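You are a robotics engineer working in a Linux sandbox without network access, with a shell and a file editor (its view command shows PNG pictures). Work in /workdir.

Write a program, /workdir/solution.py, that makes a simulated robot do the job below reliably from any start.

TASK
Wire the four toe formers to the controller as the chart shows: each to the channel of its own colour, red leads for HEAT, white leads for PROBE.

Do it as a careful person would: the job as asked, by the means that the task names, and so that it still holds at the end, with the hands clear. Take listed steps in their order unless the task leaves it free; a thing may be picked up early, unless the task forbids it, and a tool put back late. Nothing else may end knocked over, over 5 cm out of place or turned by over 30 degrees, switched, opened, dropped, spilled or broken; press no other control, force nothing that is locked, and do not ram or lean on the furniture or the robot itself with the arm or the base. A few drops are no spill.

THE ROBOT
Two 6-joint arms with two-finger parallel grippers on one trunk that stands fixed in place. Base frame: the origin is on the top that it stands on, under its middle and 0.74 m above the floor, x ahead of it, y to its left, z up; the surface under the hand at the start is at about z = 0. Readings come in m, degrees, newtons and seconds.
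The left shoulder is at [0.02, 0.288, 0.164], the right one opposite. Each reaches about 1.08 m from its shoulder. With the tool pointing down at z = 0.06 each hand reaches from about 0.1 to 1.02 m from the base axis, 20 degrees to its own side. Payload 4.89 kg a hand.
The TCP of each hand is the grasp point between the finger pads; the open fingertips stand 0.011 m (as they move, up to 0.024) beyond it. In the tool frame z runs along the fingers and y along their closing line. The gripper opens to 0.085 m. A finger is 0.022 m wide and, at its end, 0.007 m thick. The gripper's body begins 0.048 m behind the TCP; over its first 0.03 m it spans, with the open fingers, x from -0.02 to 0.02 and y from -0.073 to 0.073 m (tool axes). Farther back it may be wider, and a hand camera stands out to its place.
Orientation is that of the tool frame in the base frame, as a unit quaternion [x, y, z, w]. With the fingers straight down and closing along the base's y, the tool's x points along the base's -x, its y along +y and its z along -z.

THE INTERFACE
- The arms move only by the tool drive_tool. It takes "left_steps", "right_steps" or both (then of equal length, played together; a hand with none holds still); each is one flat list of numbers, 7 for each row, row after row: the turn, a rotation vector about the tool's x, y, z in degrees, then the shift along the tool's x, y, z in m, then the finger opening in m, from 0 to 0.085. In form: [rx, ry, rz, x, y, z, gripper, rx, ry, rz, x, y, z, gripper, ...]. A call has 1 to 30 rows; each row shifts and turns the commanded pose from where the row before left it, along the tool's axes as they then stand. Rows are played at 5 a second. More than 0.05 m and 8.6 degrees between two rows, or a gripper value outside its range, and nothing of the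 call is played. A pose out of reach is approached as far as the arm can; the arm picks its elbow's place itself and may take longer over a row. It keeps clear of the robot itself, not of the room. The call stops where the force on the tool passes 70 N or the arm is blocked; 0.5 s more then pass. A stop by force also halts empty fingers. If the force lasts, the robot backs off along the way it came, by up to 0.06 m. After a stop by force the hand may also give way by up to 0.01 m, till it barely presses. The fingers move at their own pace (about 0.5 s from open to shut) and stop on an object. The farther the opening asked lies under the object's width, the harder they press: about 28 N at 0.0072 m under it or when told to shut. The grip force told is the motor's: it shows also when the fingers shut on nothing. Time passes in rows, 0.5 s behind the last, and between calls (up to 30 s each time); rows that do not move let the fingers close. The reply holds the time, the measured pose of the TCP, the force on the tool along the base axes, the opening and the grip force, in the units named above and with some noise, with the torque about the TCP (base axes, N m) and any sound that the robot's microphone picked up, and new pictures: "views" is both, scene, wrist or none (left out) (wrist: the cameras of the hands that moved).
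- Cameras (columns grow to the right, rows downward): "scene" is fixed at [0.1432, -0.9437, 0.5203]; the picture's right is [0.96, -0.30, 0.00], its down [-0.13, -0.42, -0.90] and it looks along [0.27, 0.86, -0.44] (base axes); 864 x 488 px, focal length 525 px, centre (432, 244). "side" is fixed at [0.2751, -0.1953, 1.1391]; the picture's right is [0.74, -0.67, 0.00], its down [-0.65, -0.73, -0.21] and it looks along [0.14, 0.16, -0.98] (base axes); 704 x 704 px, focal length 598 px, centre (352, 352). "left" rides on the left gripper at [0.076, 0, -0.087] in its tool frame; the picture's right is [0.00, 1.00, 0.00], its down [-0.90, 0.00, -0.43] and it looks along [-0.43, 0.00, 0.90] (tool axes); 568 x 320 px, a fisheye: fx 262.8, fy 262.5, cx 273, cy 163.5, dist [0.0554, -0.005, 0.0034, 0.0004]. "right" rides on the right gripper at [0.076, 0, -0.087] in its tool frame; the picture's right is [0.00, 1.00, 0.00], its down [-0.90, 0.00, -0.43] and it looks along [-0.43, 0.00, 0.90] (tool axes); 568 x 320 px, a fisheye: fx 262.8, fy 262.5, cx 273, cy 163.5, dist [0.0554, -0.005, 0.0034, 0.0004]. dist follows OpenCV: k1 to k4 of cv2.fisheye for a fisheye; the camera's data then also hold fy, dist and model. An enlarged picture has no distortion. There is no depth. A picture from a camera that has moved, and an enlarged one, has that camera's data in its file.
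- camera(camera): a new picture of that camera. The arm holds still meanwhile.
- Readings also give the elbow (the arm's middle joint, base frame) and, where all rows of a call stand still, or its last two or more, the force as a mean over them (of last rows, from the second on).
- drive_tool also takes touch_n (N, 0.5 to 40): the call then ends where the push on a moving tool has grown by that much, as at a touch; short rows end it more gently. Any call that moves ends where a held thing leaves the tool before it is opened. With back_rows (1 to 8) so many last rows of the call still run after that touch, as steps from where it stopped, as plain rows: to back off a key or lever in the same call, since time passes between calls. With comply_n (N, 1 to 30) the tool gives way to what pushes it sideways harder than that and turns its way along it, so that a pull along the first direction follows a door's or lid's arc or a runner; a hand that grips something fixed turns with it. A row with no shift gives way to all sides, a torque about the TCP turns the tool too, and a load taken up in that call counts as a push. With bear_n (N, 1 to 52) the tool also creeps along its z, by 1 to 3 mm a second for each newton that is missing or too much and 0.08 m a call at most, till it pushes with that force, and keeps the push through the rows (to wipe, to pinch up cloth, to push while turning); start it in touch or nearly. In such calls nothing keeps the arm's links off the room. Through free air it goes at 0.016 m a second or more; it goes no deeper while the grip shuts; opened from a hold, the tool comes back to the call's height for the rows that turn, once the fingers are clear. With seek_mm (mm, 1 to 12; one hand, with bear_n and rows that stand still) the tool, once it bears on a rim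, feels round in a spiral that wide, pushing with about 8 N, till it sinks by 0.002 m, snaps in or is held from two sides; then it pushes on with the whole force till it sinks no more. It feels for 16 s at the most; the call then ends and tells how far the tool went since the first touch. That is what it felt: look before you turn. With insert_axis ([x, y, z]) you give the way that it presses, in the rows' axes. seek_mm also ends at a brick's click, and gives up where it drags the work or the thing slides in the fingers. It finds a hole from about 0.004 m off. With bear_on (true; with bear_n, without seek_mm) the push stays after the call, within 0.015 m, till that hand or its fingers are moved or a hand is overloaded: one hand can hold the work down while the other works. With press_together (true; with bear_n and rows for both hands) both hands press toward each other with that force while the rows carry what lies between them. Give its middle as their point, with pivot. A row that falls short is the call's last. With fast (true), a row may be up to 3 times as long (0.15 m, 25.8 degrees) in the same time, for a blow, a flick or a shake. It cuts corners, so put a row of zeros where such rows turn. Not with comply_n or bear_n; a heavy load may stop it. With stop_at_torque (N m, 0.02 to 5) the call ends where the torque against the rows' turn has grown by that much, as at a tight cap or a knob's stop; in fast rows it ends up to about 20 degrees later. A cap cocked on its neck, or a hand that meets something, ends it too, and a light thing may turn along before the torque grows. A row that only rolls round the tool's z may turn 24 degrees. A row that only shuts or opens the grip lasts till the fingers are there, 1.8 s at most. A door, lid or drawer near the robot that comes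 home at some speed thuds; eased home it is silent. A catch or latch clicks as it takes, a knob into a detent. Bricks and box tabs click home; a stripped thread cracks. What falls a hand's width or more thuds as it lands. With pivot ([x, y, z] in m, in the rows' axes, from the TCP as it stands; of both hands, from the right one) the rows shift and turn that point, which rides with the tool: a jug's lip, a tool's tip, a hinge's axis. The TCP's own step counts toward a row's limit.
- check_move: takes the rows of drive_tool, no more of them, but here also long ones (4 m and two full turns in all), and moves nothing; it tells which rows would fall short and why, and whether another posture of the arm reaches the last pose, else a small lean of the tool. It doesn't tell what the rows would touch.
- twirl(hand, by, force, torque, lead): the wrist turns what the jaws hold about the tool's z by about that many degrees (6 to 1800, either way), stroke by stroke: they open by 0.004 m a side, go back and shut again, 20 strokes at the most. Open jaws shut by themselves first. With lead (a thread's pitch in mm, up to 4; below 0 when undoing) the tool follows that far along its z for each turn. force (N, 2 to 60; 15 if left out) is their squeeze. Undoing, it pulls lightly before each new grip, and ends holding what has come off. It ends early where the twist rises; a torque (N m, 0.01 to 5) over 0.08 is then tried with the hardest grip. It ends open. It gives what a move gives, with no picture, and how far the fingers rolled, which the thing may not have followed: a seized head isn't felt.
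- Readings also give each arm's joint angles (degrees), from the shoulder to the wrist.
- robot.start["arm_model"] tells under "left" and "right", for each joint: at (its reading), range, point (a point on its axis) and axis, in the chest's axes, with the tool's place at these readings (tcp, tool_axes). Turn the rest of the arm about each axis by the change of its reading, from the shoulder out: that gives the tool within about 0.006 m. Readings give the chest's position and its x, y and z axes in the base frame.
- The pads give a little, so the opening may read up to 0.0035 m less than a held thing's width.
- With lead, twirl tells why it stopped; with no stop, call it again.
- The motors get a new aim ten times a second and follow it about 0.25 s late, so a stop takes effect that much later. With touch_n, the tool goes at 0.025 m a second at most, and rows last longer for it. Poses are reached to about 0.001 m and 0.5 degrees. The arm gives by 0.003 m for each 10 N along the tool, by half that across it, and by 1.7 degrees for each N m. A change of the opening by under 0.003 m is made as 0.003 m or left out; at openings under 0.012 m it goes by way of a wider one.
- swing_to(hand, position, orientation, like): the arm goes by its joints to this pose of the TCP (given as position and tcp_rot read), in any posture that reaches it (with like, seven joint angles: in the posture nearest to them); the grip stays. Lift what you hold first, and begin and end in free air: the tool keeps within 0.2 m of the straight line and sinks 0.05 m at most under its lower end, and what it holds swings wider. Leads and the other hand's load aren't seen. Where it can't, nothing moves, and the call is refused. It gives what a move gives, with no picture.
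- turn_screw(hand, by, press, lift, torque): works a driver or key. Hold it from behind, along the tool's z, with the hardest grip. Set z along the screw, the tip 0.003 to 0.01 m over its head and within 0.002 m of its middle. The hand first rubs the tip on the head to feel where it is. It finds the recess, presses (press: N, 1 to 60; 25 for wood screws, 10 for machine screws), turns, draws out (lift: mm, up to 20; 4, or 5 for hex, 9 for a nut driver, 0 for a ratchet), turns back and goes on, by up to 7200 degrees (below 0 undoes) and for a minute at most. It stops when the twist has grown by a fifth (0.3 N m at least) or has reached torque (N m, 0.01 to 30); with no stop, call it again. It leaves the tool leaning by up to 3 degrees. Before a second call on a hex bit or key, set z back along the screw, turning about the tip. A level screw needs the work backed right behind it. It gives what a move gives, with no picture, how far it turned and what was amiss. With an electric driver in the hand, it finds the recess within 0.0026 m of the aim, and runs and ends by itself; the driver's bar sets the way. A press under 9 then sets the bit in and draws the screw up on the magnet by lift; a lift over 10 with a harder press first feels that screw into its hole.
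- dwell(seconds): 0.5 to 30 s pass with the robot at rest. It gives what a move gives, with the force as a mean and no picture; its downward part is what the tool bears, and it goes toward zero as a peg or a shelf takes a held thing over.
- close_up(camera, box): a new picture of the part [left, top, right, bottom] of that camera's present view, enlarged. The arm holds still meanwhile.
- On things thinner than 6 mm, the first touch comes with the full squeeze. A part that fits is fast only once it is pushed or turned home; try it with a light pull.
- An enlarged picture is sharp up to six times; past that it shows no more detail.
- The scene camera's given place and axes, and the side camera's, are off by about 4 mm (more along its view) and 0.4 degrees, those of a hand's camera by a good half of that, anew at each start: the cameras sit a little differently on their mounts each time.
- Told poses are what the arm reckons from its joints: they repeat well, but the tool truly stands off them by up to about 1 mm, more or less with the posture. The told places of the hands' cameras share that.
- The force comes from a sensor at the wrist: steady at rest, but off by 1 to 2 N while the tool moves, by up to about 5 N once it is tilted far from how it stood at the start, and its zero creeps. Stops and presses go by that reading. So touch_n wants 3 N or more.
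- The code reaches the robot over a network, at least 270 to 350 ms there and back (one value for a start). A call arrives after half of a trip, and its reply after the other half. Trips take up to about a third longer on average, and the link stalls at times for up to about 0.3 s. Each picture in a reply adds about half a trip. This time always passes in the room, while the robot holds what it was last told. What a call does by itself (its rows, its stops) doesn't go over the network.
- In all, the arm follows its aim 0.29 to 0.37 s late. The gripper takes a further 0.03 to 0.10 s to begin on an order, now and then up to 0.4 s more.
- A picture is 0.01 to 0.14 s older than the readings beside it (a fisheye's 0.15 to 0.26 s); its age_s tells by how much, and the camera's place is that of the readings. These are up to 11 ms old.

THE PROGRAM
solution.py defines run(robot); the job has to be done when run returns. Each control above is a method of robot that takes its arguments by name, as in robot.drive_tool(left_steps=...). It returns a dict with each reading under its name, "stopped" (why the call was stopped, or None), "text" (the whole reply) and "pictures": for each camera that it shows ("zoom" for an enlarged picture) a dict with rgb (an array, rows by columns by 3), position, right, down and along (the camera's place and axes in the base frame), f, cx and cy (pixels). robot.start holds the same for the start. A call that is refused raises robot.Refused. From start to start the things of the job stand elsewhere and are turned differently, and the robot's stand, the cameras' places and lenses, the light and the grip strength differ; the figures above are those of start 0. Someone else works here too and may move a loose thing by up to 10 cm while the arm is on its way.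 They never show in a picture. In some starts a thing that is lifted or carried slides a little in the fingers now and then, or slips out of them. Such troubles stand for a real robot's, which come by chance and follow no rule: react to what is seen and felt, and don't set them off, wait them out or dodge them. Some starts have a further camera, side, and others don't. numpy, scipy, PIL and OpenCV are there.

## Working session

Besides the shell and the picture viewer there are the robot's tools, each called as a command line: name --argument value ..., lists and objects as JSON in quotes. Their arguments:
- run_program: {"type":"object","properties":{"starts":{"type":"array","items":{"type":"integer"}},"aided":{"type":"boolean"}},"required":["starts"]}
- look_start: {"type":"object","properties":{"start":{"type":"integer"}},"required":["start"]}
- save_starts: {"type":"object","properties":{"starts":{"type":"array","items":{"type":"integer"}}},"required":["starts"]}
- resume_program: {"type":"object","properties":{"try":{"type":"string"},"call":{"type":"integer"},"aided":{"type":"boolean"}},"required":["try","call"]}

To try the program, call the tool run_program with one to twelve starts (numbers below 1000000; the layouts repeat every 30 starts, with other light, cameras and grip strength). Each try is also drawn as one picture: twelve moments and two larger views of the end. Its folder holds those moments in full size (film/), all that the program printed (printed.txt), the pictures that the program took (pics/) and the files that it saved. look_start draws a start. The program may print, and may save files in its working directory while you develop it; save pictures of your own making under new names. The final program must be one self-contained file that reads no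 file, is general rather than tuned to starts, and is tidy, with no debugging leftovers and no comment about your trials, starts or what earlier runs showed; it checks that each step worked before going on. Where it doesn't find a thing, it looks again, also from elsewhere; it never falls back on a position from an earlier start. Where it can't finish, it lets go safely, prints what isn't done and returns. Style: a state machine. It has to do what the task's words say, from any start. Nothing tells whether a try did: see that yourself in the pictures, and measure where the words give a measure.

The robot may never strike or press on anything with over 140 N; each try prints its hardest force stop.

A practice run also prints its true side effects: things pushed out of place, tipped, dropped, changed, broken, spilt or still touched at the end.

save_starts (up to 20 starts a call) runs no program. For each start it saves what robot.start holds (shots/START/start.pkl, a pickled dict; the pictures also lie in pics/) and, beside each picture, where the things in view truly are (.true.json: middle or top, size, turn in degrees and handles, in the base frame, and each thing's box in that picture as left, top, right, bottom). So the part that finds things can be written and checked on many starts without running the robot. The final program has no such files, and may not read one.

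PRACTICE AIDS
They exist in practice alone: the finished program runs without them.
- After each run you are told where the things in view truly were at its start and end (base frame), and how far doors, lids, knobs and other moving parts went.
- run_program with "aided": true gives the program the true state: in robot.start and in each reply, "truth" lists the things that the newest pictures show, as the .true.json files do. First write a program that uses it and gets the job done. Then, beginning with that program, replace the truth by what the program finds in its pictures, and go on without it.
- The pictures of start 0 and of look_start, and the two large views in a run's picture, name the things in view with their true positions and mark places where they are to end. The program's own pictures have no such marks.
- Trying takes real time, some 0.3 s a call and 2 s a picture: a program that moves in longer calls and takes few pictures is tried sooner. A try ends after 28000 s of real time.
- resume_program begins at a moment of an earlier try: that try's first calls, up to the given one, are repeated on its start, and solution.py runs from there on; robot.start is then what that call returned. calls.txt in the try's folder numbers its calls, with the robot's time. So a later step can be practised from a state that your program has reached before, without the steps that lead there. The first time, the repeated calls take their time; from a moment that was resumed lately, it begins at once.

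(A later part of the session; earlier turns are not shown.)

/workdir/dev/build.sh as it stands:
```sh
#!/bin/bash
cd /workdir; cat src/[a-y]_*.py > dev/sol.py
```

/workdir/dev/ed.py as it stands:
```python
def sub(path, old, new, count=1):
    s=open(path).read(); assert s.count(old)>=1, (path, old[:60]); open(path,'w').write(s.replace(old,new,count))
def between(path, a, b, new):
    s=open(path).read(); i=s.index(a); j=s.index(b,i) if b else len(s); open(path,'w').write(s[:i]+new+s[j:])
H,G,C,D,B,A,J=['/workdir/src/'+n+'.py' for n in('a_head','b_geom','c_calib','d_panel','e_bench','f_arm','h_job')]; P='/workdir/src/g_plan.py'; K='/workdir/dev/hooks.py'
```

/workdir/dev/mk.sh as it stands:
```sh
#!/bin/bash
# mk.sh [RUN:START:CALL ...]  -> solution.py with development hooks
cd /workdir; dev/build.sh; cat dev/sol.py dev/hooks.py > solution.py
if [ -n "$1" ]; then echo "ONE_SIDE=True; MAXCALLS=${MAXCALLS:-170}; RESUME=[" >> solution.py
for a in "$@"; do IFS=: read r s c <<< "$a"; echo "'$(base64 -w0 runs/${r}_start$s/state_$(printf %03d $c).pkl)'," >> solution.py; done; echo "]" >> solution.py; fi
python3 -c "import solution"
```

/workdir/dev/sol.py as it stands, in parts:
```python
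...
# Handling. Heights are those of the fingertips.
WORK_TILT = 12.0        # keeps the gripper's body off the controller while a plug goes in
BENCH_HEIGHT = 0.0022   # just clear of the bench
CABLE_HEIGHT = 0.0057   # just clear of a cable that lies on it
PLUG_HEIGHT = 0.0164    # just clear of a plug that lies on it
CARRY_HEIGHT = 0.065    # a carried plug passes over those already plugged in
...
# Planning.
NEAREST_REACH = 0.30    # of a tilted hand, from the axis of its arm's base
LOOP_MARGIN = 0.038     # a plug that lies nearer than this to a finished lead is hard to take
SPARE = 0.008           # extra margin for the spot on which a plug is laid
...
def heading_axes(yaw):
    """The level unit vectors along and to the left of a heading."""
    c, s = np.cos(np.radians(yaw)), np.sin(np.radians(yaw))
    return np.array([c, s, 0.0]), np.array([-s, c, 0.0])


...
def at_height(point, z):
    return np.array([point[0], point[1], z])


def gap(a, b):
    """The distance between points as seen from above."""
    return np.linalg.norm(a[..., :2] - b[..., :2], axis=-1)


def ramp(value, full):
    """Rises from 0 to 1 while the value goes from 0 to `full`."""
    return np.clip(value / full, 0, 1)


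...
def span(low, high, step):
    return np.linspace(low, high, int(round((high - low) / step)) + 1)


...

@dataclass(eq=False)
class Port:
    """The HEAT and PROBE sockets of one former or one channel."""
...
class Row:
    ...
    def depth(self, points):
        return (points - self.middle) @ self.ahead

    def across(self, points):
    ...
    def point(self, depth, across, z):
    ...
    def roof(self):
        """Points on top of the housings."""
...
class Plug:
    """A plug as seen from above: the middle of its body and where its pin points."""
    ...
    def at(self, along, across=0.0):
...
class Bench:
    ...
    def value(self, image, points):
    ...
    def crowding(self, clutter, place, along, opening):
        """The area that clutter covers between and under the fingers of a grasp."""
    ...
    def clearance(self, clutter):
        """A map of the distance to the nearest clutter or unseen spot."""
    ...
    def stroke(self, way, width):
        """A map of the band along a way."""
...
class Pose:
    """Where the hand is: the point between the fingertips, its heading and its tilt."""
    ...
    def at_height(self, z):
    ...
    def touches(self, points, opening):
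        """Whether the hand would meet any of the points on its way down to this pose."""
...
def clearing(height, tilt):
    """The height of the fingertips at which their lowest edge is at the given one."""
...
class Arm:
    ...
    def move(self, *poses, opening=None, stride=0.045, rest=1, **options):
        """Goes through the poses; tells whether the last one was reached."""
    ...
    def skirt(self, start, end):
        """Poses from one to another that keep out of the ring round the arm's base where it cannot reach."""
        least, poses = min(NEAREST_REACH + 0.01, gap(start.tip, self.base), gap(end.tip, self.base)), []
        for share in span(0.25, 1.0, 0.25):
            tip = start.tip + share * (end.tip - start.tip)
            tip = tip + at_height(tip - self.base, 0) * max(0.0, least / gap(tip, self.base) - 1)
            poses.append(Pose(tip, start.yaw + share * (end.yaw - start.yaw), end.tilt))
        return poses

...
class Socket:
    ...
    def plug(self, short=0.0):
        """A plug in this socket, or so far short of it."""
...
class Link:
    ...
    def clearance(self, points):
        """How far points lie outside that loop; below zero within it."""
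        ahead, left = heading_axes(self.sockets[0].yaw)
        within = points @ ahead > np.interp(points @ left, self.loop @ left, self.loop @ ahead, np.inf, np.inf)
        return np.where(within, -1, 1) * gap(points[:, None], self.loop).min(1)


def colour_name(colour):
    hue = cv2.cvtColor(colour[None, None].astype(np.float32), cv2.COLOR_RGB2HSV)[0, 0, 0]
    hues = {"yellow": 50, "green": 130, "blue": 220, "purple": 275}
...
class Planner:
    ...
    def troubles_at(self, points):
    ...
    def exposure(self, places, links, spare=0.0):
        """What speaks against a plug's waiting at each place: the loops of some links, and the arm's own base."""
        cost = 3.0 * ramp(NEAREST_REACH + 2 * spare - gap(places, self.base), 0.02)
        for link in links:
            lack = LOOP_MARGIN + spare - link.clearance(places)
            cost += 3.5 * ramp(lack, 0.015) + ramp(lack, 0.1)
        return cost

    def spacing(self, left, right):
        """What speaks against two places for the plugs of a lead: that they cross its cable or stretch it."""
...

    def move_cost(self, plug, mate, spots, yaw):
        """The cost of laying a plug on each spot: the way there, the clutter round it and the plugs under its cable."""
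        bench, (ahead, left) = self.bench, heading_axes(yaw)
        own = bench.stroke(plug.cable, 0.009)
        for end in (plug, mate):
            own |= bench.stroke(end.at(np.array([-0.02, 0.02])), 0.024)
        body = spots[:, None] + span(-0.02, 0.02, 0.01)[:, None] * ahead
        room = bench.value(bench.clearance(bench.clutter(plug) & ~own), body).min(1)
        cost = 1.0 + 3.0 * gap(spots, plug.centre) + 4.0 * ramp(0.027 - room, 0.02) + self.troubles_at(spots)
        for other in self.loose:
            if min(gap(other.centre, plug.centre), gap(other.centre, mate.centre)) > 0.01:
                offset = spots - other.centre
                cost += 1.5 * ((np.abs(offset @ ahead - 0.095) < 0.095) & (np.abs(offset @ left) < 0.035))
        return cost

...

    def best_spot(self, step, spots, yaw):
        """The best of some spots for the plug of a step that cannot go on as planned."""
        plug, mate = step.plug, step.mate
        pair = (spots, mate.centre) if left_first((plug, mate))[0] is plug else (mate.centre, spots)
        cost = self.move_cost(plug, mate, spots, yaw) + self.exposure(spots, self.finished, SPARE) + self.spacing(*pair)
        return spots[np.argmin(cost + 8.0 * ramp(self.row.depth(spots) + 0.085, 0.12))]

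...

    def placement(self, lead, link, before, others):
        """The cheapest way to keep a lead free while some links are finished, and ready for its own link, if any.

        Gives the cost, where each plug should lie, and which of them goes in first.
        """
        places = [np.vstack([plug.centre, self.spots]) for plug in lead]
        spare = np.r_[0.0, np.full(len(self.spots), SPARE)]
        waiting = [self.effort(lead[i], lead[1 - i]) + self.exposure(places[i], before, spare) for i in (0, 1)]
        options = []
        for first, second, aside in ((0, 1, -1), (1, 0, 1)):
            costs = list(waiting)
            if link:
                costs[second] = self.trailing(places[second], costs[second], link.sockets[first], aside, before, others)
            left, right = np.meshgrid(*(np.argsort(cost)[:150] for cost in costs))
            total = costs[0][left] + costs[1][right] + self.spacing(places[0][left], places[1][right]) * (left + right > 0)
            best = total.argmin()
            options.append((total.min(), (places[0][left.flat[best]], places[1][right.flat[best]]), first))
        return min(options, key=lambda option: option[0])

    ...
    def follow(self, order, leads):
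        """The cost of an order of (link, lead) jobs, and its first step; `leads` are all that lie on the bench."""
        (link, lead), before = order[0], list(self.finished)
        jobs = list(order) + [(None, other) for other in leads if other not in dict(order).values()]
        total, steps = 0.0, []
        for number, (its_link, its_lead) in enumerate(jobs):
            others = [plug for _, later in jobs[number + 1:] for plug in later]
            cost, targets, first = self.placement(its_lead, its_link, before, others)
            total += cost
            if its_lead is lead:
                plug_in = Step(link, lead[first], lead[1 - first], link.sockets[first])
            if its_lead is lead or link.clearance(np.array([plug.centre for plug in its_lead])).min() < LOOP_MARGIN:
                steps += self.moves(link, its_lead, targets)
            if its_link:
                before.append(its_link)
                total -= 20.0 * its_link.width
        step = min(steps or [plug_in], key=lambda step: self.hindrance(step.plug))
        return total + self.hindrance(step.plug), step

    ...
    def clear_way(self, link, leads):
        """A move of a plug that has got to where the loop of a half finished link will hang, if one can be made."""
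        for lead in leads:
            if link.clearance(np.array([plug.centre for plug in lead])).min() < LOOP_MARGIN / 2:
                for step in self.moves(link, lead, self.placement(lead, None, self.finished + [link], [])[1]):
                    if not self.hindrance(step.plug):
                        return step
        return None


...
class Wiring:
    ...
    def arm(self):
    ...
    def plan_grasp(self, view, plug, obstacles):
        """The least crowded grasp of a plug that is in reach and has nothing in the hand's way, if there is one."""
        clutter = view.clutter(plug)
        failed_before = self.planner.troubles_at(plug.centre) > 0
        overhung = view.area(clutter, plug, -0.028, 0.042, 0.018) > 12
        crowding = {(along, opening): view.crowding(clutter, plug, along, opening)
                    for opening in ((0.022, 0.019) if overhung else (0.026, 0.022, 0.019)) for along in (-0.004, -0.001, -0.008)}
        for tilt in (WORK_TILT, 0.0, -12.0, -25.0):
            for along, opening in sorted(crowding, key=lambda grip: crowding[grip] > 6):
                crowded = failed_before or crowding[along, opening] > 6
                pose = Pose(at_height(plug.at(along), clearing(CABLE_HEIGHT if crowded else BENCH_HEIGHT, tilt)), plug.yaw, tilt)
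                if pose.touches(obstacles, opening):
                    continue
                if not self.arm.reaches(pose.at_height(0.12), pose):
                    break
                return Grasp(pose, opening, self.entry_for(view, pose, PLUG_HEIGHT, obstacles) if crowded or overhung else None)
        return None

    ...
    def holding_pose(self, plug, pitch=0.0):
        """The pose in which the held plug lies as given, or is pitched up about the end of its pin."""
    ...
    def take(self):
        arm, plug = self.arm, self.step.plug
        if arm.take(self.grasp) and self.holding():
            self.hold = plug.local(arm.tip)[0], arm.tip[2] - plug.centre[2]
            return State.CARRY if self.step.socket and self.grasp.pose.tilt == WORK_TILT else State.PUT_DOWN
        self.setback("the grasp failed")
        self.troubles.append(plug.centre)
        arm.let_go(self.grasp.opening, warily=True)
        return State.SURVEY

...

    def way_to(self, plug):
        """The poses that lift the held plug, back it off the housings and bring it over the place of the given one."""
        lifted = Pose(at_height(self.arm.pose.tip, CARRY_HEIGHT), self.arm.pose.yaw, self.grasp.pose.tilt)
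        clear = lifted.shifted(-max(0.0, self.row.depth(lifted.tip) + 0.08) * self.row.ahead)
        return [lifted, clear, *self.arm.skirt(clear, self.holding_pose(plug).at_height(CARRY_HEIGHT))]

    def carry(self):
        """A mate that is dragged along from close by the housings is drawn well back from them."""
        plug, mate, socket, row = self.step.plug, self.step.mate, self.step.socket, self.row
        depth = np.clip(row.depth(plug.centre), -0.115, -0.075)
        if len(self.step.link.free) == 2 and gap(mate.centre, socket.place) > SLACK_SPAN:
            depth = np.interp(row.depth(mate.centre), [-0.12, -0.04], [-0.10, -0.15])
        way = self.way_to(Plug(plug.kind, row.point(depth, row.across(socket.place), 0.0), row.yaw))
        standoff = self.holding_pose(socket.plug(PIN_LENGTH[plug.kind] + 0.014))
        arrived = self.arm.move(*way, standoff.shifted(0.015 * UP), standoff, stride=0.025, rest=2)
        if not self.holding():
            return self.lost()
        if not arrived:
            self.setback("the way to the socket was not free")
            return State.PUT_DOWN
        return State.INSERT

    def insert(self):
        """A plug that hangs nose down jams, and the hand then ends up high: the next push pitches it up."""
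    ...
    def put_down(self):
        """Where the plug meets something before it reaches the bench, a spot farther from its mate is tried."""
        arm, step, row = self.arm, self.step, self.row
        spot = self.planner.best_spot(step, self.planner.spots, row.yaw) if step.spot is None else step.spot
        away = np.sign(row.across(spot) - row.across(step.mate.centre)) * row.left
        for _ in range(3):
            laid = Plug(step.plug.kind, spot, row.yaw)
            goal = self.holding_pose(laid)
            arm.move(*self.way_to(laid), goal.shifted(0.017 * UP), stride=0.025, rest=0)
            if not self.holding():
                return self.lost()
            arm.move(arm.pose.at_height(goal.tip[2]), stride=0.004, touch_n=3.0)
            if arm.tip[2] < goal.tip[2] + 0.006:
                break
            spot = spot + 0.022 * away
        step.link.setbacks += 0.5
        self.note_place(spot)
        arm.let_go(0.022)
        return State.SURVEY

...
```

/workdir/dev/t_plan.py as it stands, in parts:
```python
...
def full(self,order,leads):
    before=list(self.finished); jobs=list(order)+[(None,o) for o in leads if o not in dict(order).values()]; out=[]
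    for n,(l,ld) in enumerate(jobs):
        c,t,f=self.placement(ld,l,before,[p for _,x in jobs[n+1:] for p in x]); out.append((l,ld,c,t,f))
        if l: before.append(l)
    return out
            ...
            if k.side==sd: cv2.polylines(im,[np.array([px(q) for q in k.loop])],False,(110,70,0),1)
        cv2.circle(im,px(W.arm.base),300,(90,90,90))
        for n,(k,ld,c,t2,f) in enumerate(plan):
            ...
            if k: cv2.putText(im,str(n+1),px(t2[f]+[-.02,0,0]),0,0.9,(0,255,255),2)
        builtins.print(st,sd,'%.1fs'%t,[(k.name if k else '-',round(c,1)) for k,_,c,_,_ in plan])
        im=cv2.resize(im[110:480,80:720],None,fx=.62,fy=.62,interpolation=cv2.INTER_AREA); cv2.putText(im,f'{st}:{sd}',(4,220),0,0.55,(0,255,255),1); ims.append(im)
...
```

run_program --starts '[0]'

```text
start 0: the program ran to its end; ended at 137 s after 439 calls; force stops 0; side effects: none; picture: runs/016_start0/film.png
truly, at the start (base frame, m): red heater lead middle [0.305, 0.253, 0.003]; red heater plug middle [0.399, 0.302, 0.007], turned -75.0 degrees; red heater plug middle [0.411, 0.256, 0.007], turned -75.0 degrees; white probe lead middle [0.215, -0.269, 0.003]; white probe plug middle [0.322, -0.286, 0.007], turned -112.0 degrees; white probe plug middle [0.304, -0.331, 0.007], turned -112.0 degrees; red heater lead middle [0.249, 0.1, 0.003]; red heater plug middle [0.355, 0.114, 0.007], turned -95.0 degrees; red heater plug middle [0.35, 0.066, 0.007], turned -96.0 degrees; white probe lead middle [0.265, -0.15, 0.003]; white probe plug middle [0.356, -0.091, 0.007], turned -70.0 degrees; white probe plug middle [0.372, -0.137, 0.007], turned -70.0 degrees; red heater lead middle [0.299, -0.476, 0.003]; red heater plug middle [0.391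, -0.423, 0.007], turned -73.0 degrees; red heater plug middle [0.405, -0.468, 0.007], turned -73.0 degrees; white probe lead middle [0.248, 0.175, 0.003]
truly, at the end (base frame, m): red heater lead middle [0.305, 0.253, 0.003]; red heater plug middle [0.399, 0.302, 0.007], turned -75.0 degrees; red heater plug middle [0.411, 0.256, 0.007], turned -75.0 degrees; white probe lead middle [0.215, -0.269, 0.003]; white probe plug middle [0.322, -0.286, 0.007], turned -112.0 degrees; white probe plug middle [0.304, -0.331, 0.007], turned -112.0 degrees; red heater lead middle [0.249, 0.1, 0.003]; red heater plug middle [0.355, 0.114, 0.007], turned -95.0 degrees; red heater plug middle [0.35, 0.066, 0.007], turned -96.0 degrees; white probe lead middle [0.265, -0.15, 0.003]; white probe plug middle [0.356, -0.091, 0.007], turned -70.0 degrees; white probe plug middle [0.372, -0.137, 0.007], turned -70.0 degrees; red heater lead middle [0.299, -0.476, 0.003]; red heater plug middle [0.391, -0.423, 0.007], turned -73.0 degrees; red heater plug middle [0.405, -0.468, 0.007], turned -73.0 degrees; white probe lead middle [0.248, 0.175, 0.003]
near yaw 0  y from -0.20 to -0.53 by 0.03
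  0.24 ............
  0.27 #...........
  0.30 ##..........
  0.33 ###.........
  0.36 #####.....##
  0.45 ############
near yaw -60  y from -0.20 to -0.53 by 0.03
  0.24 ###.........
  0.27 ###.........
  0.30 #####.......
  0.33 #######.....
  0.36 ############
  0.45 ############
near yaw 30  y from -0.20 to -0.53 by 0.03
  0.24 ............
  0.27 ............
  0.30 #...........
  0.33 ###........#
  0.36 #####...####
  0.45 ############
True True
True
far yaw 0  y from -0.20 to -0.53 by 0.03
  0.24 #...........
  0.27 #...........
  0.30 ##..........
  0.33 ###.........
  0.36 ###.........
  0.45 ########....
far yaw -60  y from -0.20 to -0.53 by 0.03
  0.24 ##..........
  0.27 ##..........
  0.30 ##..........
  0.33 ####........
  0.36 ########....
  0.45 #########...
far yaw 30  y from -0.20 to -0.53 by 0.03
  0.24 ............
  0.27 ............
  0.30 #...........
  0.33 #...........
  0.36 ##..........
  0.45 #######.....
False [ 0.32363062 -0.27304938  0.14826564] [61.5, 34.5, 0.0, 71.9, 110.4, 97.6, 61.4] [0.1691, 0.205, 0.5141]
```

```bash
cd /workdir && python3 - <<'E'
import sys; sys.path.insert(0,'dev')
from ed import *
sub(H,'''WORK_TILT = 12.0        # keeps the gripper's body off the controller while a plug goes in
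''','''WORK_TILT = 12.0        # keeps the gripper's body off the controller while a plug goes in
LEAST_TILT = 5.0        # does so too if the plug is held far back, and reaches nearer to the arm's base
''')
sub(H,'''NEAREST_REACH = 0.30    # of a tilted hand, from the axis of its arm's base
''','')
sub(A,'''        least, poses = min(NEAREST_REACH + 0.01, gap(start.tip, self.base), gap(end.tip, self.base)), []
''','''        poses = []
''')
sub(A,"max(0.0, least / gap(tip, self.base) - 1)","max(0.0, nearest_reach(end.tilt) / gap(tip, self.base) - 1)")
sub(A,'''@dataclass
class Grasp:''','''def nearest_reach(tilt):
    """How near to the axis of its base an arm can take a plug that points ahead."""
    return 0.26 + 0.005 * tilt


@dataclass
class Grasp:''')
sub(P,'''        cost = 3.0 * ramp(NEAREST_REACH + 2 * spare - gap(places, self.base), 0.02)
''','''        reach = gap(places, self.base)
        cost = 3.0 * ramp(nearest_reach(LEAST_TILT) + spare - reach, 0.015) + 0.3 * ramp(nearest_reach(WORK_TILT) - reach, 0.03)
''')
between(P,'    def move_cost(','    def best_spot(','''    def move_cost(self, plug, ignored, spots, yaw):
        """The cost of laying a plug on each spot: the way there, the clutter round it and the plugs under its cable.

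        The ignored plugs and their cables count as being out of the way.
        """
        bench, (ahead, left) = self.bench, heading_axes(yaw)
        clutter = bench.clutter(plug)
        for other in ignored:
            clutter &= ~(bench.stroke(other.cable, 0.009) | bench.stroke(other.at(np.array([-0.02, 0.02])), 0.024))
        body = spots[:, None] + span(-0.02, 0.02, 0.01)[:, None] * ahead
        room, way = bench.value(bench.clearance(clutter), body).min(1), gap(spots, plug.centre)
        cost = 1.0 + 3.0 * way + 10.0 * np.maximum(0, way - 0.12) + 4.0 * ramp(0.027 - room, 0.02) + self.troubles_at(spots)
        for other in self.loose:
            if all(gap(other.centre, known.centre) > 0.01 for known in ignored):
                offset = spots - other.centre
                cost += 1.5 * ((np.abs(offset @ ahead - 0.095) < 0.095) & (np.abs(offset @ left) < 0.035))
        return cost

    def effort(self, plug, ignored):
        """The cost of leaving a plug where it is, followed by those of laying it on each of the spots."""
        if (plug, ignored) not in self.efforts:
            stuck = Pose(at_height(plug.at(-0.008), BENCH_HEIGHT), plug.yaw, WORK_TILT).touches(self.row.roof(), 0.022)
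            self.efforts[plug, ignored] = np.r_[2.5 * stuck, self.move_cost(plug, ignored, self.spots, self.row.yaw)]
        return self.efforts[plug, ignored]

''')
sub(P,"cost = self.move_cost(plug, mate, spots, yaw) + self.exposure(spots, self.finished, SPARE) + self.spacing(*pair)","cost = self.move_cost(plug, (plug, mate), spots, yaw) + self.exposure(spots, self.finished, SPARE) + self.spacing(*pair)")
sub(P,"def placement(self, lead, link, before, others):","def placement(self, lead, link, before, gone=(), others=()):")
sub(P,"""        Gives the cost, where each plug should lie, and which of them goes in first.
""","""        The plugs in `gone` leave the bench before this lead has to move; `others` still wait when its turn comes.
        Gives the cost, where each plug should lie, and which of them goes in first.
""")
sub(P,"waiting = [self.effort(lead[i], lead[1 - i]) + self.exposure(places[i], before, spare) for i in (0, 1)]",
"waiting = [self.effort(lead[i], frozenset([*lead, *gone])) + self.exposure(places[i], before, spare) for i in (0, 1)]")
sub(P,'''            others = [plug for _, later in jobs[number + 1:] for plug in later]
            cost, targets, first = self.placement(its_lead, its_link, before, others)
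''','''            due = next((n for n, (earlier, _) in enumerate(order[:number]) if earlier.covers(its_lead, LOOP_MARGIN)), number)
            gone, others = ([plug for _, plugs in part for plug in plugs] for part in (order[:due], jobs[number + 1:]))
            cost, targets, first = self.placement(its_lead, its_link, before, gone, others)
''')
sub(P,"            if its_lead is lead or link.clearance(np.array([plug.centre for plug in its_lead])).min() < LOOP_MARGIN:\n","            if due == 0:\n")
sub(P,"if link.clearance(np.array([plug.centre for plug in lead])).min() < LOOP_MARGIN / 2:","if link.covers(lead, LOOP_MARGIN / 2):")
sub(P,"self.finished + [link], [])[1])","self.finished + [link])[1])")
sub(P,'''        return np.where(within, -1, 1) * gap(points[:, None], self.loop).min(1)
''','''        return np.where(within, -1, 1) * gap(points[:, None], self.loop).min(1)

    def covers(self, plugs, margin):
        return self.clearance(np.array([plug.centre for plug in plugs])).min() < margin
''')
sub(J,'''        for tilt in (WORK_TILT, 0.0, -12.0, -25.0):
            for along, opening in sorted(crowding, key=lambda grip: crowding[grip] > 6):
                crowded = failed_before or crowding[along, opening] > 6
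                pose = Pose(at_height(plug.at(along), clearing(CABLE_HEIGHT if crowded else BENCH_HEIGHT, tilt)), plug.yaw, tilt)
                if pose.touches(obstacles, opening):
''','''        for tilt in (WORK_TILT, LEAST_TILT, -4.0, -14.0, -25.0):
            for along, opening in sorted(crowding, key=lambda grip: crowding[grip] > 6):
                crowded = failed_before or crowding[along, opening] > 6
                pose = Pose(at_height(plug.at(along), clearing(CABLE_HEIGHT if crowded else BENCH_HEIGHT, tilt)), plug.yaw, tilt)
                if (tilt == LEAST_TILT and along > -0.007) or pose.touches(obstacles, opening):
''')
sub(J,"for along in (-0.004, -0.001, -0.008)}","for along in (-0.004, -0.001, -0.007)}")
sub(P,"plug.at(-0.008), BENCH_HEIGHT","plug.at(-0.007), BENCH_HEIGHT")
sub(J,"self.step.socket and self.grasp.pose.tilt == WORK_TILT","self.step.socket and self.grasp.pose.tilt >= LEAST_TILT")
between(J,'    def way_to(self, plug):','    def carry(self):','''    def way_to(self, goal):
        """The poses that lift the held plug, back it off the housings and bring the hand over a goal."""
        lifted = self.arm.pose.at_height(CARRY_HEIGHT)
        clear = Pose(lifted.tip - max(0.0, self.row.depth(lifted.tip) + 0.08) * self.row.ahead, lifted.yaw, goal.tilt)
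        return [lifted, clear, *self.arm.skirt(clear, goal.at_height(CARRY_HEIGHT))]

''')
sub(J,"way = self.way_to(Plug(plug.kind, row.point(depth, row.across(socket.place), 0.0), row.yaw))","way = self.way_to(self.holding_pose(Plug(plug.kind, row.point(depth, row.across(socket.place), 0.0), row.yaw)))")
sub(J,'''            laid = Plug(step.plug.kind, spot, row.yaw)
            goal = self.holding_pose(laid)
            arm.move(*self.way_to(laid), goal''','''            goal = self.holding_pose(Plug(step.plug.kind, spot, row.yaw), pitch)
            arm.move(*self.way_to(goal), goal''')
sub(J,'''        away = np.sign(row.across(spot) - row.across(step.mate.centre)) * row.left
''','''        away = np.sign(row.across(spot) - row.across(step.mate.centre)) * row.left
        pitch = min(0.0, LEAST_TILT - self.grasp.pose.tilt) * (gap(spot, arm.base) < nearest_reach(WORK_TILT) + 0.01)
''')
s=open('dev/t_plan.py').read()
s=s.replace("c,t,f=self.placement(ld,l,before,[p for _,x in jobs[n+1:] for p in x])","due=next((m for m,(e,_) in enumerate(order[:n]) if e.covers(ld,RP.LOOP_MARGIN)),n); c,t,f=self.placement(ld,l,before,[p for _,x in order[:due] for p in x],[p for _,x in jobs[n+1:] for p in x])").replace(",300,(90",",285,(90").replace("[(k.name if k else '-',round(c,1)) for k,_,c,_,_ in plan]","' '.join('%.1f'%c for k,_,c,_,_ in plan)")
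open('dev/t_plan.py','w').write(s)
E
dev/mk.sh; rm -f v/a.png; python3 dev/t_plan.py 014:1 014:4 014:6 014:7 014:8 014:10 014:11 014:12 014:13 014:14 2>&1 | tr '\n' ';'
```

```text
1 1 2.0s 0.7 1.8 2.8 0.7 0.0;1 -1 1.7s 0.7 7.0 3.1 2.5 1.1;4 1 1.9s 0.0 1.9 0.6 2.1 0.1;4 -1 2.7s 1.1 1.4 2.4 0.7;6 1 1.9s 0.9 0.7 1.1 1.7 0.0;6 -1 2.7s 0.0 3.0 2.1 1.7;7 1 2.2s 0.0 1.8 2.5 1.9 0.0;7 -1 2.7s 0.0 2.5 0.8 3.2;8 1 1.8s 0.0 1.6 0.7 0.7 0.0;8 -1 2.6s 0.6 1.9 1.4 0.9;10 1 2.1s 0.0 1.3 2.3 0.5 0.0;10 -1 2.7s 0.3 1.6 2.5 4.1;11 1 2.2s 0.0 1.8 2.6 1.1 0.0;11 -1 2.8s 0.5 2.9 2.2 0.9;12 1 2.1s 0.0 0.5 2.5 2.0 0.0;12 -1 2.7s 0.3 2.3 2.5 1.6;13 1 1.9s 0.0 0.5 2.2 0.6 0.0;13 -1 2.8s 0.0 1.8 2.4 2.1;14 1 2.2s 0.0 2.4 1.2 3.8 0.0;14 -1 2.8s 0.0 2.5 2.4 2.1;
```

View /workdir/v/a.png

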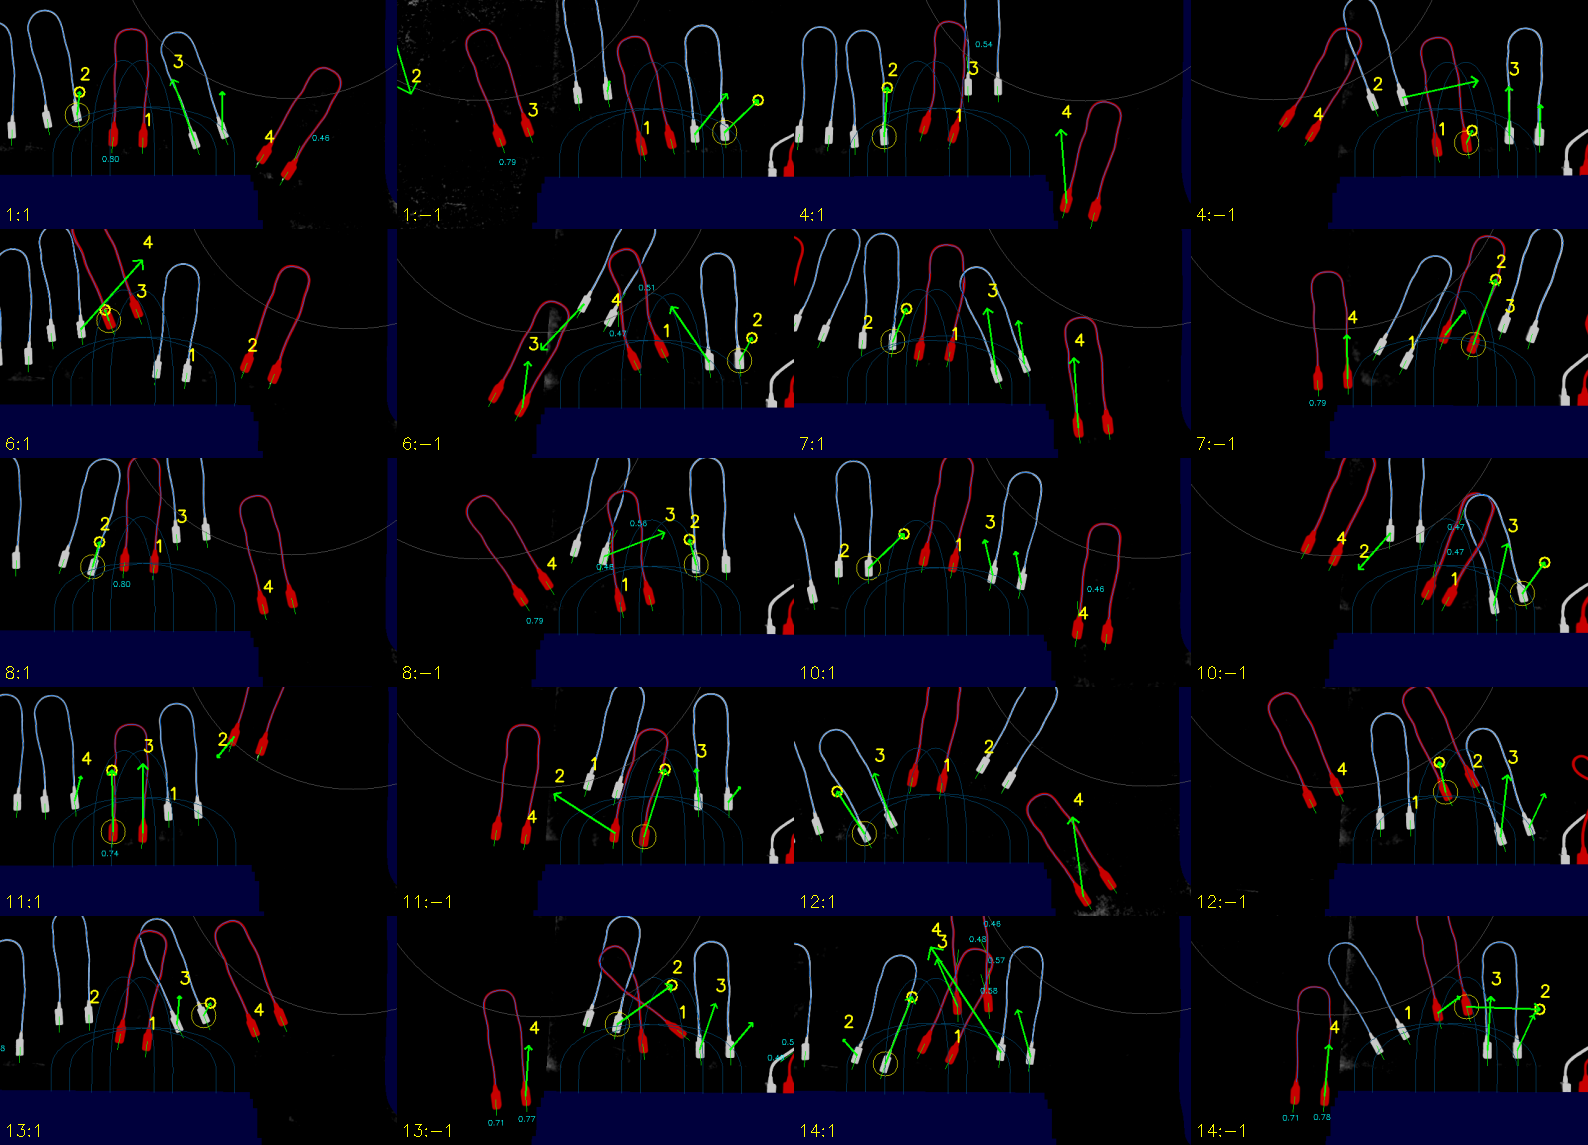

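```bash
cd /workdir && ls && wc -l src/*.py solution.py && cat dev/mk.sh dev/sum.sh dev/lg.sh
```

```text
__pycache__
dev
pics
runs
shots
solution.py
src
src_v1
src_v2
start0
v
    52 src/a_head.py
    85 src/b_geom.py
    35 src/c_calib.py
   115 src/d_panel.py
   265 src/e_bench.py
   220 src/f_arm.py
   240 src/g_plan.py
   376 src/h_job.py
  1466 solution.py
  2854 total
#!/bin/bash
# mk.sh [RUN:START:CALL ...]  -> solution.py with development hooks
cd /workdir; dev/build.sh; cat dev/sol.py dev/hooks.py > solution.py
if [ -n "$1" ]; then echo "ONE_SIDE=True; MAXCALLS=${MAXCALLS:-170}; RESUME=[" >> solution.py
for a in "$@"; do IFS=: read r s c <<< "$a"; echo "'$(base64 -w0 runs/${r}_start$s/state_$(printf %03d $c).pkl)'," >> solution.py; done; echo "]" >> solution.py; fi
python3 -c "import solution"
#!/bin/bash
for d in $(ls -d /workdir/runs/$1_start* | sort -t t -k4 -n); do echo "== $(basename $d) $(tail -1 $d/log.txt | cut -c1-100) $(grep -c . $d/printed.txt)"; awk '/^[A-Z_]+ #/{st=$2} /^!!/{print "   ",st,$0}' $d/log.txt | cut -c1-100 | head -${2:-12}; done
#!/bin/bash
# lg.sh RUN START from to
awk -v a=$3 -v b=$4 '{ if (match($0,/#[0-9]+/)) n=substr($0,RSTART+1,RLENGTH-1)+0; if (n>=a && n<=b) print }' /workdir/runs/$1_start$2/log.txt | sed -E 's/row [0-9]+ \((left|right) hand\): //; s/it sank and bears again.*the comm//; s/the (left|right) tool went since the first touch://' | cut -c1-170
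```

```bash
cd /workdir && cat src/a_head.py src/g_plan.py
```

```text
"""Wires four toe formers to the controller channels of their own colours.

Red leads join the HEAT sockets, white leads the PROBE sockets. The hand cameras find
the sockets, the plugs and the run of each lead; a state machine then takes the plugs
one by one from the bench to their sockets. Lengths are in m, angles in degrees.
"""
import itertools
from dataclasses import dataclass
from enum import Enum, auto
from functools import cached_property

import cv2
import numpy as np
from scipy.ndimage import map_coordinates
from scipy.spatial.transform import Rotation

UP = np.array([0.0, 0.0, 1.0])
FORMERS = 4
KINDS = ("red", "white")
SOCKET_NAME = {"red": "HEAT", "white": "PROBE"}

# Plugs and leads.
BODY_LENGTH, BODY_WIDTH, PLUG_TOP, BOOT_LENGTH = 0.028, 0.014, 0.014, 0.010
PIN_LENGTH = {"red": 0.010, "white": 0.014}
CABLE_LENGTH = 0.33
SINGLE_COST = 10.0      # of leaving a plug without a mate, in the units of Bench.trace
UNTRACED_COST = 23.0    # of pairing two plugs whose cable cannot be followed all the way

# Controller and formers.
SOCKET_HEIGHT, SOCKET_PITCH, SEAT_DEPTH = 0.035, 0.030, 0.002
HOLE_RADIUS = {"red": 0.0030, "white": 0.0020}

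# Gripper: the pads' size, and how far they reach past the TCP when nearly shut.
PAD_HALF_WIDTH, PAD_THICKNESS, PAD_LENGTH, PAD_REACH = 0.011, 0.007, 0.037, 0.0236

# Handling. Heights are those of the fingertips.
WORK_TILT = 12.0        # keeps the gripper's body off the controller while a plug goes in
LEAST_TILT = 5.0        # does so too if the plug is held far back, and reaches nearer to the arm's base
BENCH_HEIGHT = 0.0022   # just clear of the bench
CABLE_HEIGHT = 0.0057   # just clear of a cable that lies on it
PLUG_HEIGHT = 0.0164    # just clear of a plug that lies on it
CARRY_HEIGHT = 0.065    # a carried plug passes over those already plugged in
FREE_HEIGHT = 0.21      # above the formers, and beyond the reach of any finished lead
PUSH_FORCES = (30.0, 34.0, 34.0, 34.0)
CLOSE_EYE, SURVEY_EYE = 0.337, 0.505

# Planning.
LOOP_MARGIN = 0.038     # a plug that lies nearer than this to a finished lead is hard to take
SPARE = 0.008           # extra margin for the spot on which a plug is laid
SLACK_SPAN = 0.255      # a plug farther than this from its mate's socket is dragged along
MAX_SETBACKS = 16       # for one link, before the other work goes first
MAX_TURNS = 4           # the arms work in turns, each on its own side


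# ---------------------------------------------------------------- planning

@dataclass(eq=False)
class Socket:
    kind: str
    place: np.ndarray
    yaw: float
    pushed_home: bool = False
    filled: bool = False        # pushed home, and not seen empty since

    def plug(self, short=0.0):
        """A plug in this socket, or so far short of it."""
        back = BODY_LENGTH / 2 - SEAT_DEPTH + short
        return Plug(self.kind, self.place - back * heading_axes(self.yaw)[0], self.yaw)


@dataclass(eq=False)
class Link:
    """Two sockets that one lead has to join, the left one first."""
    name: str
    kind: str
    sockets: list
    side: int
    setbacks: float = 0.0

    @property
    def free(self):
        return [socket for socket in self.sockets if not socket.filled]

    @property
    def width(self):
        return gap(self.sockets[0].place, self.sockets[1].place)

    @cached_property
    def loop(self):
        """About where the lead will hang once both plugs are in, from right to left."""
        left, right = self.sockets
        a, b = right.plug().tail, left.plug().tail
        t = span(0, 1, 0.02)[:, None]
        ahead = heading_axes(left.yaw)[0]
        curves = [a + (b - a) * t * t * (3 - 2 * t) - ahead * 3 * t * (1 - t) * pull for pull in span(0.05, 0.25, 0.01)]
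        curve = min(curves, key=lambda c: abs(gap(c[1:], c[:-1]).sum() - CABLE_LENGTH))
        return np.vstack([np.linspace(right.place, a, 5), curve, np.linspace(b, left.place, 5)])

    def clearance(self, points):
        """How far points lie outside that loop; below zero within it."""
        ahead, left = heading_axes(self.sockets[0].yaw)
        within = points @ ahead > np.interp(points @ left, self.loop @ left, self.loop @ ahead, np.inf, np.inf)
        return np.where(within, -1, 1) * gap(points[:, None], self.loop).min(1)

    def covers(self, plugs, margin):
        return self.clearance(np.array([plug.centre for plug in plugs])).min() < margin


def colour_name(colour):
    hue = cv2.cvtColor(colour[None, None].astype(np.float32), cv2.COLOR_RGB2HSV)[0, 0, 0]
    hues = {"yellow": 50, "green": 130, "blue": 220, "purple": 275}
    return min(hues, key=lambda name: abs(wrap(hue - hues[name])))


def make_links(row, pairs):
    links = []
    for pair, kind in itertools.product(pairs, KINDS):
        places = sorted((port.sockets[kind] for port in pair), key=lambda place: -row.across(place))
        side = 1 if row.across(pair[0].middle + pair[1].middle - row.middle) > 0 else -1
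        links.append(Link(f"{colour_name(pair[0].colour)} {SOCKET_NAME[kind]}", kind,
                          [Socket(kind, place, row.yaw) for place in places], side))
    return links


def left_first(lead):
    """The plugs of a lead in the order in which they lie, looking along their pins."""
    a, b = lead
    left = heading_axes(a.yaw)[1] + heading_axes(b.yaw)[1]
    return (a, b) if (a.centre - b.centre) @ left > 0 else (b, a)


@dataclass
class Step:
    """A plug to be taken for the sake of a link, and where it goes: into a socket, or to a spot on the bench."""
    link: Link
    plug: Plug
    mate: Plug
    socket: Socket = None
    spot: np.ndarray = None


class Planner:
    """Plans the work on one side so that no plug has to be fetched from under a finished lead.

    The wide links come first, since their cables hang close to the housings. Plugs that lie where a cable
    will hang are laid elsewhere beforehand. Costs count in about one for each such move.
    """

    def __init__(self, row, arm, bench, links, loose, troubles):
        self.row, self.base, self.bench, self.troubles = row, arm.base, bench, troubles
        self.finished = [link for link in links if not link.free]
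        self.loose = [plug for plug in loose if plug.score > 0.6]
        self.spots = row.point(*lattice(span(-0.255, -0.075, 0.01), arm.side * span(-0.12, 0.55, 0.01)).T, PLUG_TOP / 2)
        self.efforts = {}

    def troubles_at(self, points):
        return sum(gap(points, place) < 0.01 for place in self.troubles)

    def exposure(self, places, links, spare=0.0):
        """What speaks against a plug's waiting at each place: the loops of some links, and the arm's own base."""
        reach = gap(places, self.base)
        cost = 3.0 * ramp(nearest_reach(LEAST_TILT) + spare - reach, 0.015) + 0.3 * ramp(nearest_reach(WORK_TILT) - reach, 0.03)
        for link in links:
            lack = LOOP_MARGIN + spare - link.clearance(places)
            cost += 3.5 * ramp(lack, 0.015) + ramp(lack, 0.1)
        return cost

    def spacing(self, left, right):
        """What speaks against two places for the plugs of a lead: that they cross its cable or stretch it."""
        return 5.0 * ramp(0.05 - (left - right) @ self.row.left, 0.02) + 25.0 * np.maximum(0, gap(left, right) - 0.23)

    def move_cost(self, plug, ignored, spots, yaw):
        """The cost of laying a plug on each spot: the way there, the clutter round it and the plugs under its cable.

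        The ignored plugs and their cables count as being out of the way.
        """
        bench, (ahead, left) = self.bench, heading_axes(yaw)
        clutter = bench.clutter(plug)
        for other in ignored:
            clutter &= ~(bench.stroke(other.cable, 0.009) | bench.stroke(other.at(np.array([-0.02, 0.02])), 0.024))
        body = spots[:, None] + span(-0.02, 0.02, 0.01)[:, None] * ahead
        room, way = bench.value(bench.clearance(clutter), body).min(1), gap(spots, plug.centre)
        cost = 1.0 + 3.0 * way + 10.0 * np.maximum(0, way - 0.12) + 4.0 * ramp(0.027 - room, 0.02) + self.troubles_at(spots)
        for other in self.loose:
            if all(gap(other.centre, known.centre) > 0.01 for known in ignored):
                offset = spots - other.centre
                cost += 1.5 * ((np.abs(offset @ ahead - 0.095) < 0.095) & (np.abs(offset @ left) < 0.035))
        return cost

    def effort(self, plug, ignored):
        """The cost of leaving a plug where it is, followed by those of laying it on each of the spots."""
        if (plug, ignored) not in self.efforts:
            stuck = Pose(at_height(plug.at(-0.007), BENCH_HEIGHT), plug.yaw, WORK_TILT).touches(self.row.roof(), 0.022)
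            self.efforts[plug, ignored] = np.r_[2.5 * stuck, self.move_cost(plug, ignored, self.spots, self.row.yaw)]
        return self.efforts[plug, ignored]

    def best_spot(self, step, spots, yaw):
        """The best of some spots for the plug of a step that cannot go on as planned."""
        plug, mate = step.plug, step.mate
        pair = (spots, mate.centre) if left_first((plug, mate))[0] is plug else (mate.centre, spots)
        cost = self.move_cost(plug, (plug, mate), spots, yaw) + self.exposure(spots, self.finished, SPARE) + self.spacing(*pair)
        return spots[np.argmin(cost + 8.0 * ramp(self.row.depth(spots) + 0.085, 0.12))]

    def trailing(self, places, cost, socket, aside, before, others):
        """The cost of each place for a plug while its mate goes into a socket, given that of its mere waiting there.

        The plug stays put if the lead is spread by the right amount. With less, the stiff cable pushes it
        ahead; with more, it is dragged along, which is allowed for the first place, its present one.
        """
        row = self.row
        spread, stretch = aside * (places - socket.place) @ row.left, gap(places, socket.place) - SLACK_SPAN
        cost = cost + 4.0 * ramp(0.095 - spread, 0.08) + 2.0 * ramp(row.depth(places) + 0.075, 0.035) + 4.0 * ramp(stretch, 0.04)
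        if stretch[0] > 0 and spread[0] > 0.2:
            depths = np.full(3, min(row.depth(places[0]) - 0.02, -0.125))
            rests = row.point(depths, row.across(socket.place) + aside * span(0.18, 0.26, 0.04), PLUG_TOP / 2)
            track = np.linspace(places[0], rests[int(spread[0] < 0.3)], 8)
            bumped = sum(gap(track, plug.centre).min() < 0.035 for plug in others)
            cost[0] = 0.5 + self.exposure(rests, before, -0.01).mean() + 1.2 * bumped
        return cost

    def placement(self, lead, link, before, gone=(), others=()):
        """The cheapest way to keep a lead free while some links are finished, and ready for its own link, if any.

        The plugs in `gone` leave the bench before this lead has to move; `others` still wait when its turn comes.
        Gives the cost, where each plug should lie, and which of them goes in first.
        """
        places = [np.vstack([plug.centre, self.spots]) for plug in lead]
        spare = np.r_[0.0, np.full(len(self.spots), SPARE)]
        waiting = [self.effort(lead[i], frozenset([*lead, *gone])) + self.exposure(places[i], before, spare) for i in (0, 1)]
        options = []
        for first, second, aside in ((0, 1, -1), (1, 0, 1)):
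            costs = list(waiting)
            if link:
                costs[second] = self.trailing(places[second], costs[second], link.sockets[first], aside, before, others)
            left, right = np.meshgrid(*(np.argsort(cost)[:150] for cost in costs))
            total = costs[0][left] + costs[1][right] + self.spacing(places[0][left], places[1][right]) * (left + right > 0)
            best = total.argmin()
            options.append((total.min(), (places[0][left.flat[best]], places[1][right.flat[best]]), first))
        return min(options, key=lambda option: option[0])

    def moves(self, link, lead, targets):
        """The next move towards a placement, as a list that is empty if none is needed or worth another try."""
        (left, right), options = lead, []
        for plug, mate, spot, pair in ((left, right, targets[0], (targets[0], right.centre)),
                                       (right, left, targets[1], (left.centre, targets[1]))):
            if gap(spot, plug.centre) > 0 and self.troubles_at(plug.centre) < 4 and link.setbacks < MAX_SETBACKS / 2:
                options.append((self.spacing(*pair) + self.hindrance(plug), Step(link, plug, mate, spot=spot)))
        return [step for _, step in sorted(options, key=lambda option: option[0])[:1]]

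    def hindrance(self, plug):
        crowded = self.bench.crowding(self.bench.clutter(plug), plug, -0.004, 0.018) > 20
        return 1.5 * crowded + 2.0 * self.troubles_at(plug.centre)

    def follow(self, order, leads):
        """The cost of an order of (link, lead) jobs, and its first step; `leads` are all that lie on the bench."""
        (link, lead), before = order[0], list(self.finished)
        jobs = list(order) + [(None, other) for other in leads if other not in dict(order).values()]
        total, steps = 0.0, []
        for number, (its_link, its_lead) in enumerate(jobs):
            due = next((n for n, (earlier, _) in enumerate(order[:number]) if earlier.covers(its_lead, LOOP_MARGIN)), number)
            gone, others = ([plug for _, plugs in part for plug in plugs] for part in (order[:due], jobs[number + 1:]))
            cost, targets, first = self.placement(its_lead, its_link, before, gone, others)
            total += cost
            if its_lead is lead:
                plug_in = Step(link, lead[first], lead[1 - first], link.sockets[first])
            if due == 0:
                steps += self.moves(link, its_lead, targets)
            if its_link:
                before.append(its_link)
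                total -= 20.0 * its_link.width
        step = min(steps or [plug_in], key=lambda step: self.hindrance(step.plug))
        return total + self.hindrance(step.plug), step

    def first_step(self, links, ours, leads):
        """The first step of the cheapest order of work that uses as many of our leads as there are links for."""
        jobs = [(link, lead) for link in links for lead in ours if link.kind == lead[0].kind]
        for count in range(len(links), 0, -1):
            plans = [self.follow(order, leads) for order in itertools.permutations(jobs, count)
                     if len(set(itertools.chain(*order))) == 2 * count
                     and all(a.width > b.width - 0.05 for (a, _), (b, _) in zip(order, order[1:]))]
            if plans:
                return min(plans, key=lambda plan: plan[0])[1]
        return None

    def clear_way(self, link, leads):
        """A move of a plug that has got to where the loop of a half finished link will hang, if one can be made."""
        for lead in leads:
            if link.covers(lead, LOOP_MARGIN / 2):
                for step in self.moves(link, lead, self.placement(lead, None, self.finished + [link])[1]):
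                    if not self.hindrance(step.plug):
                        return step
        return None
```

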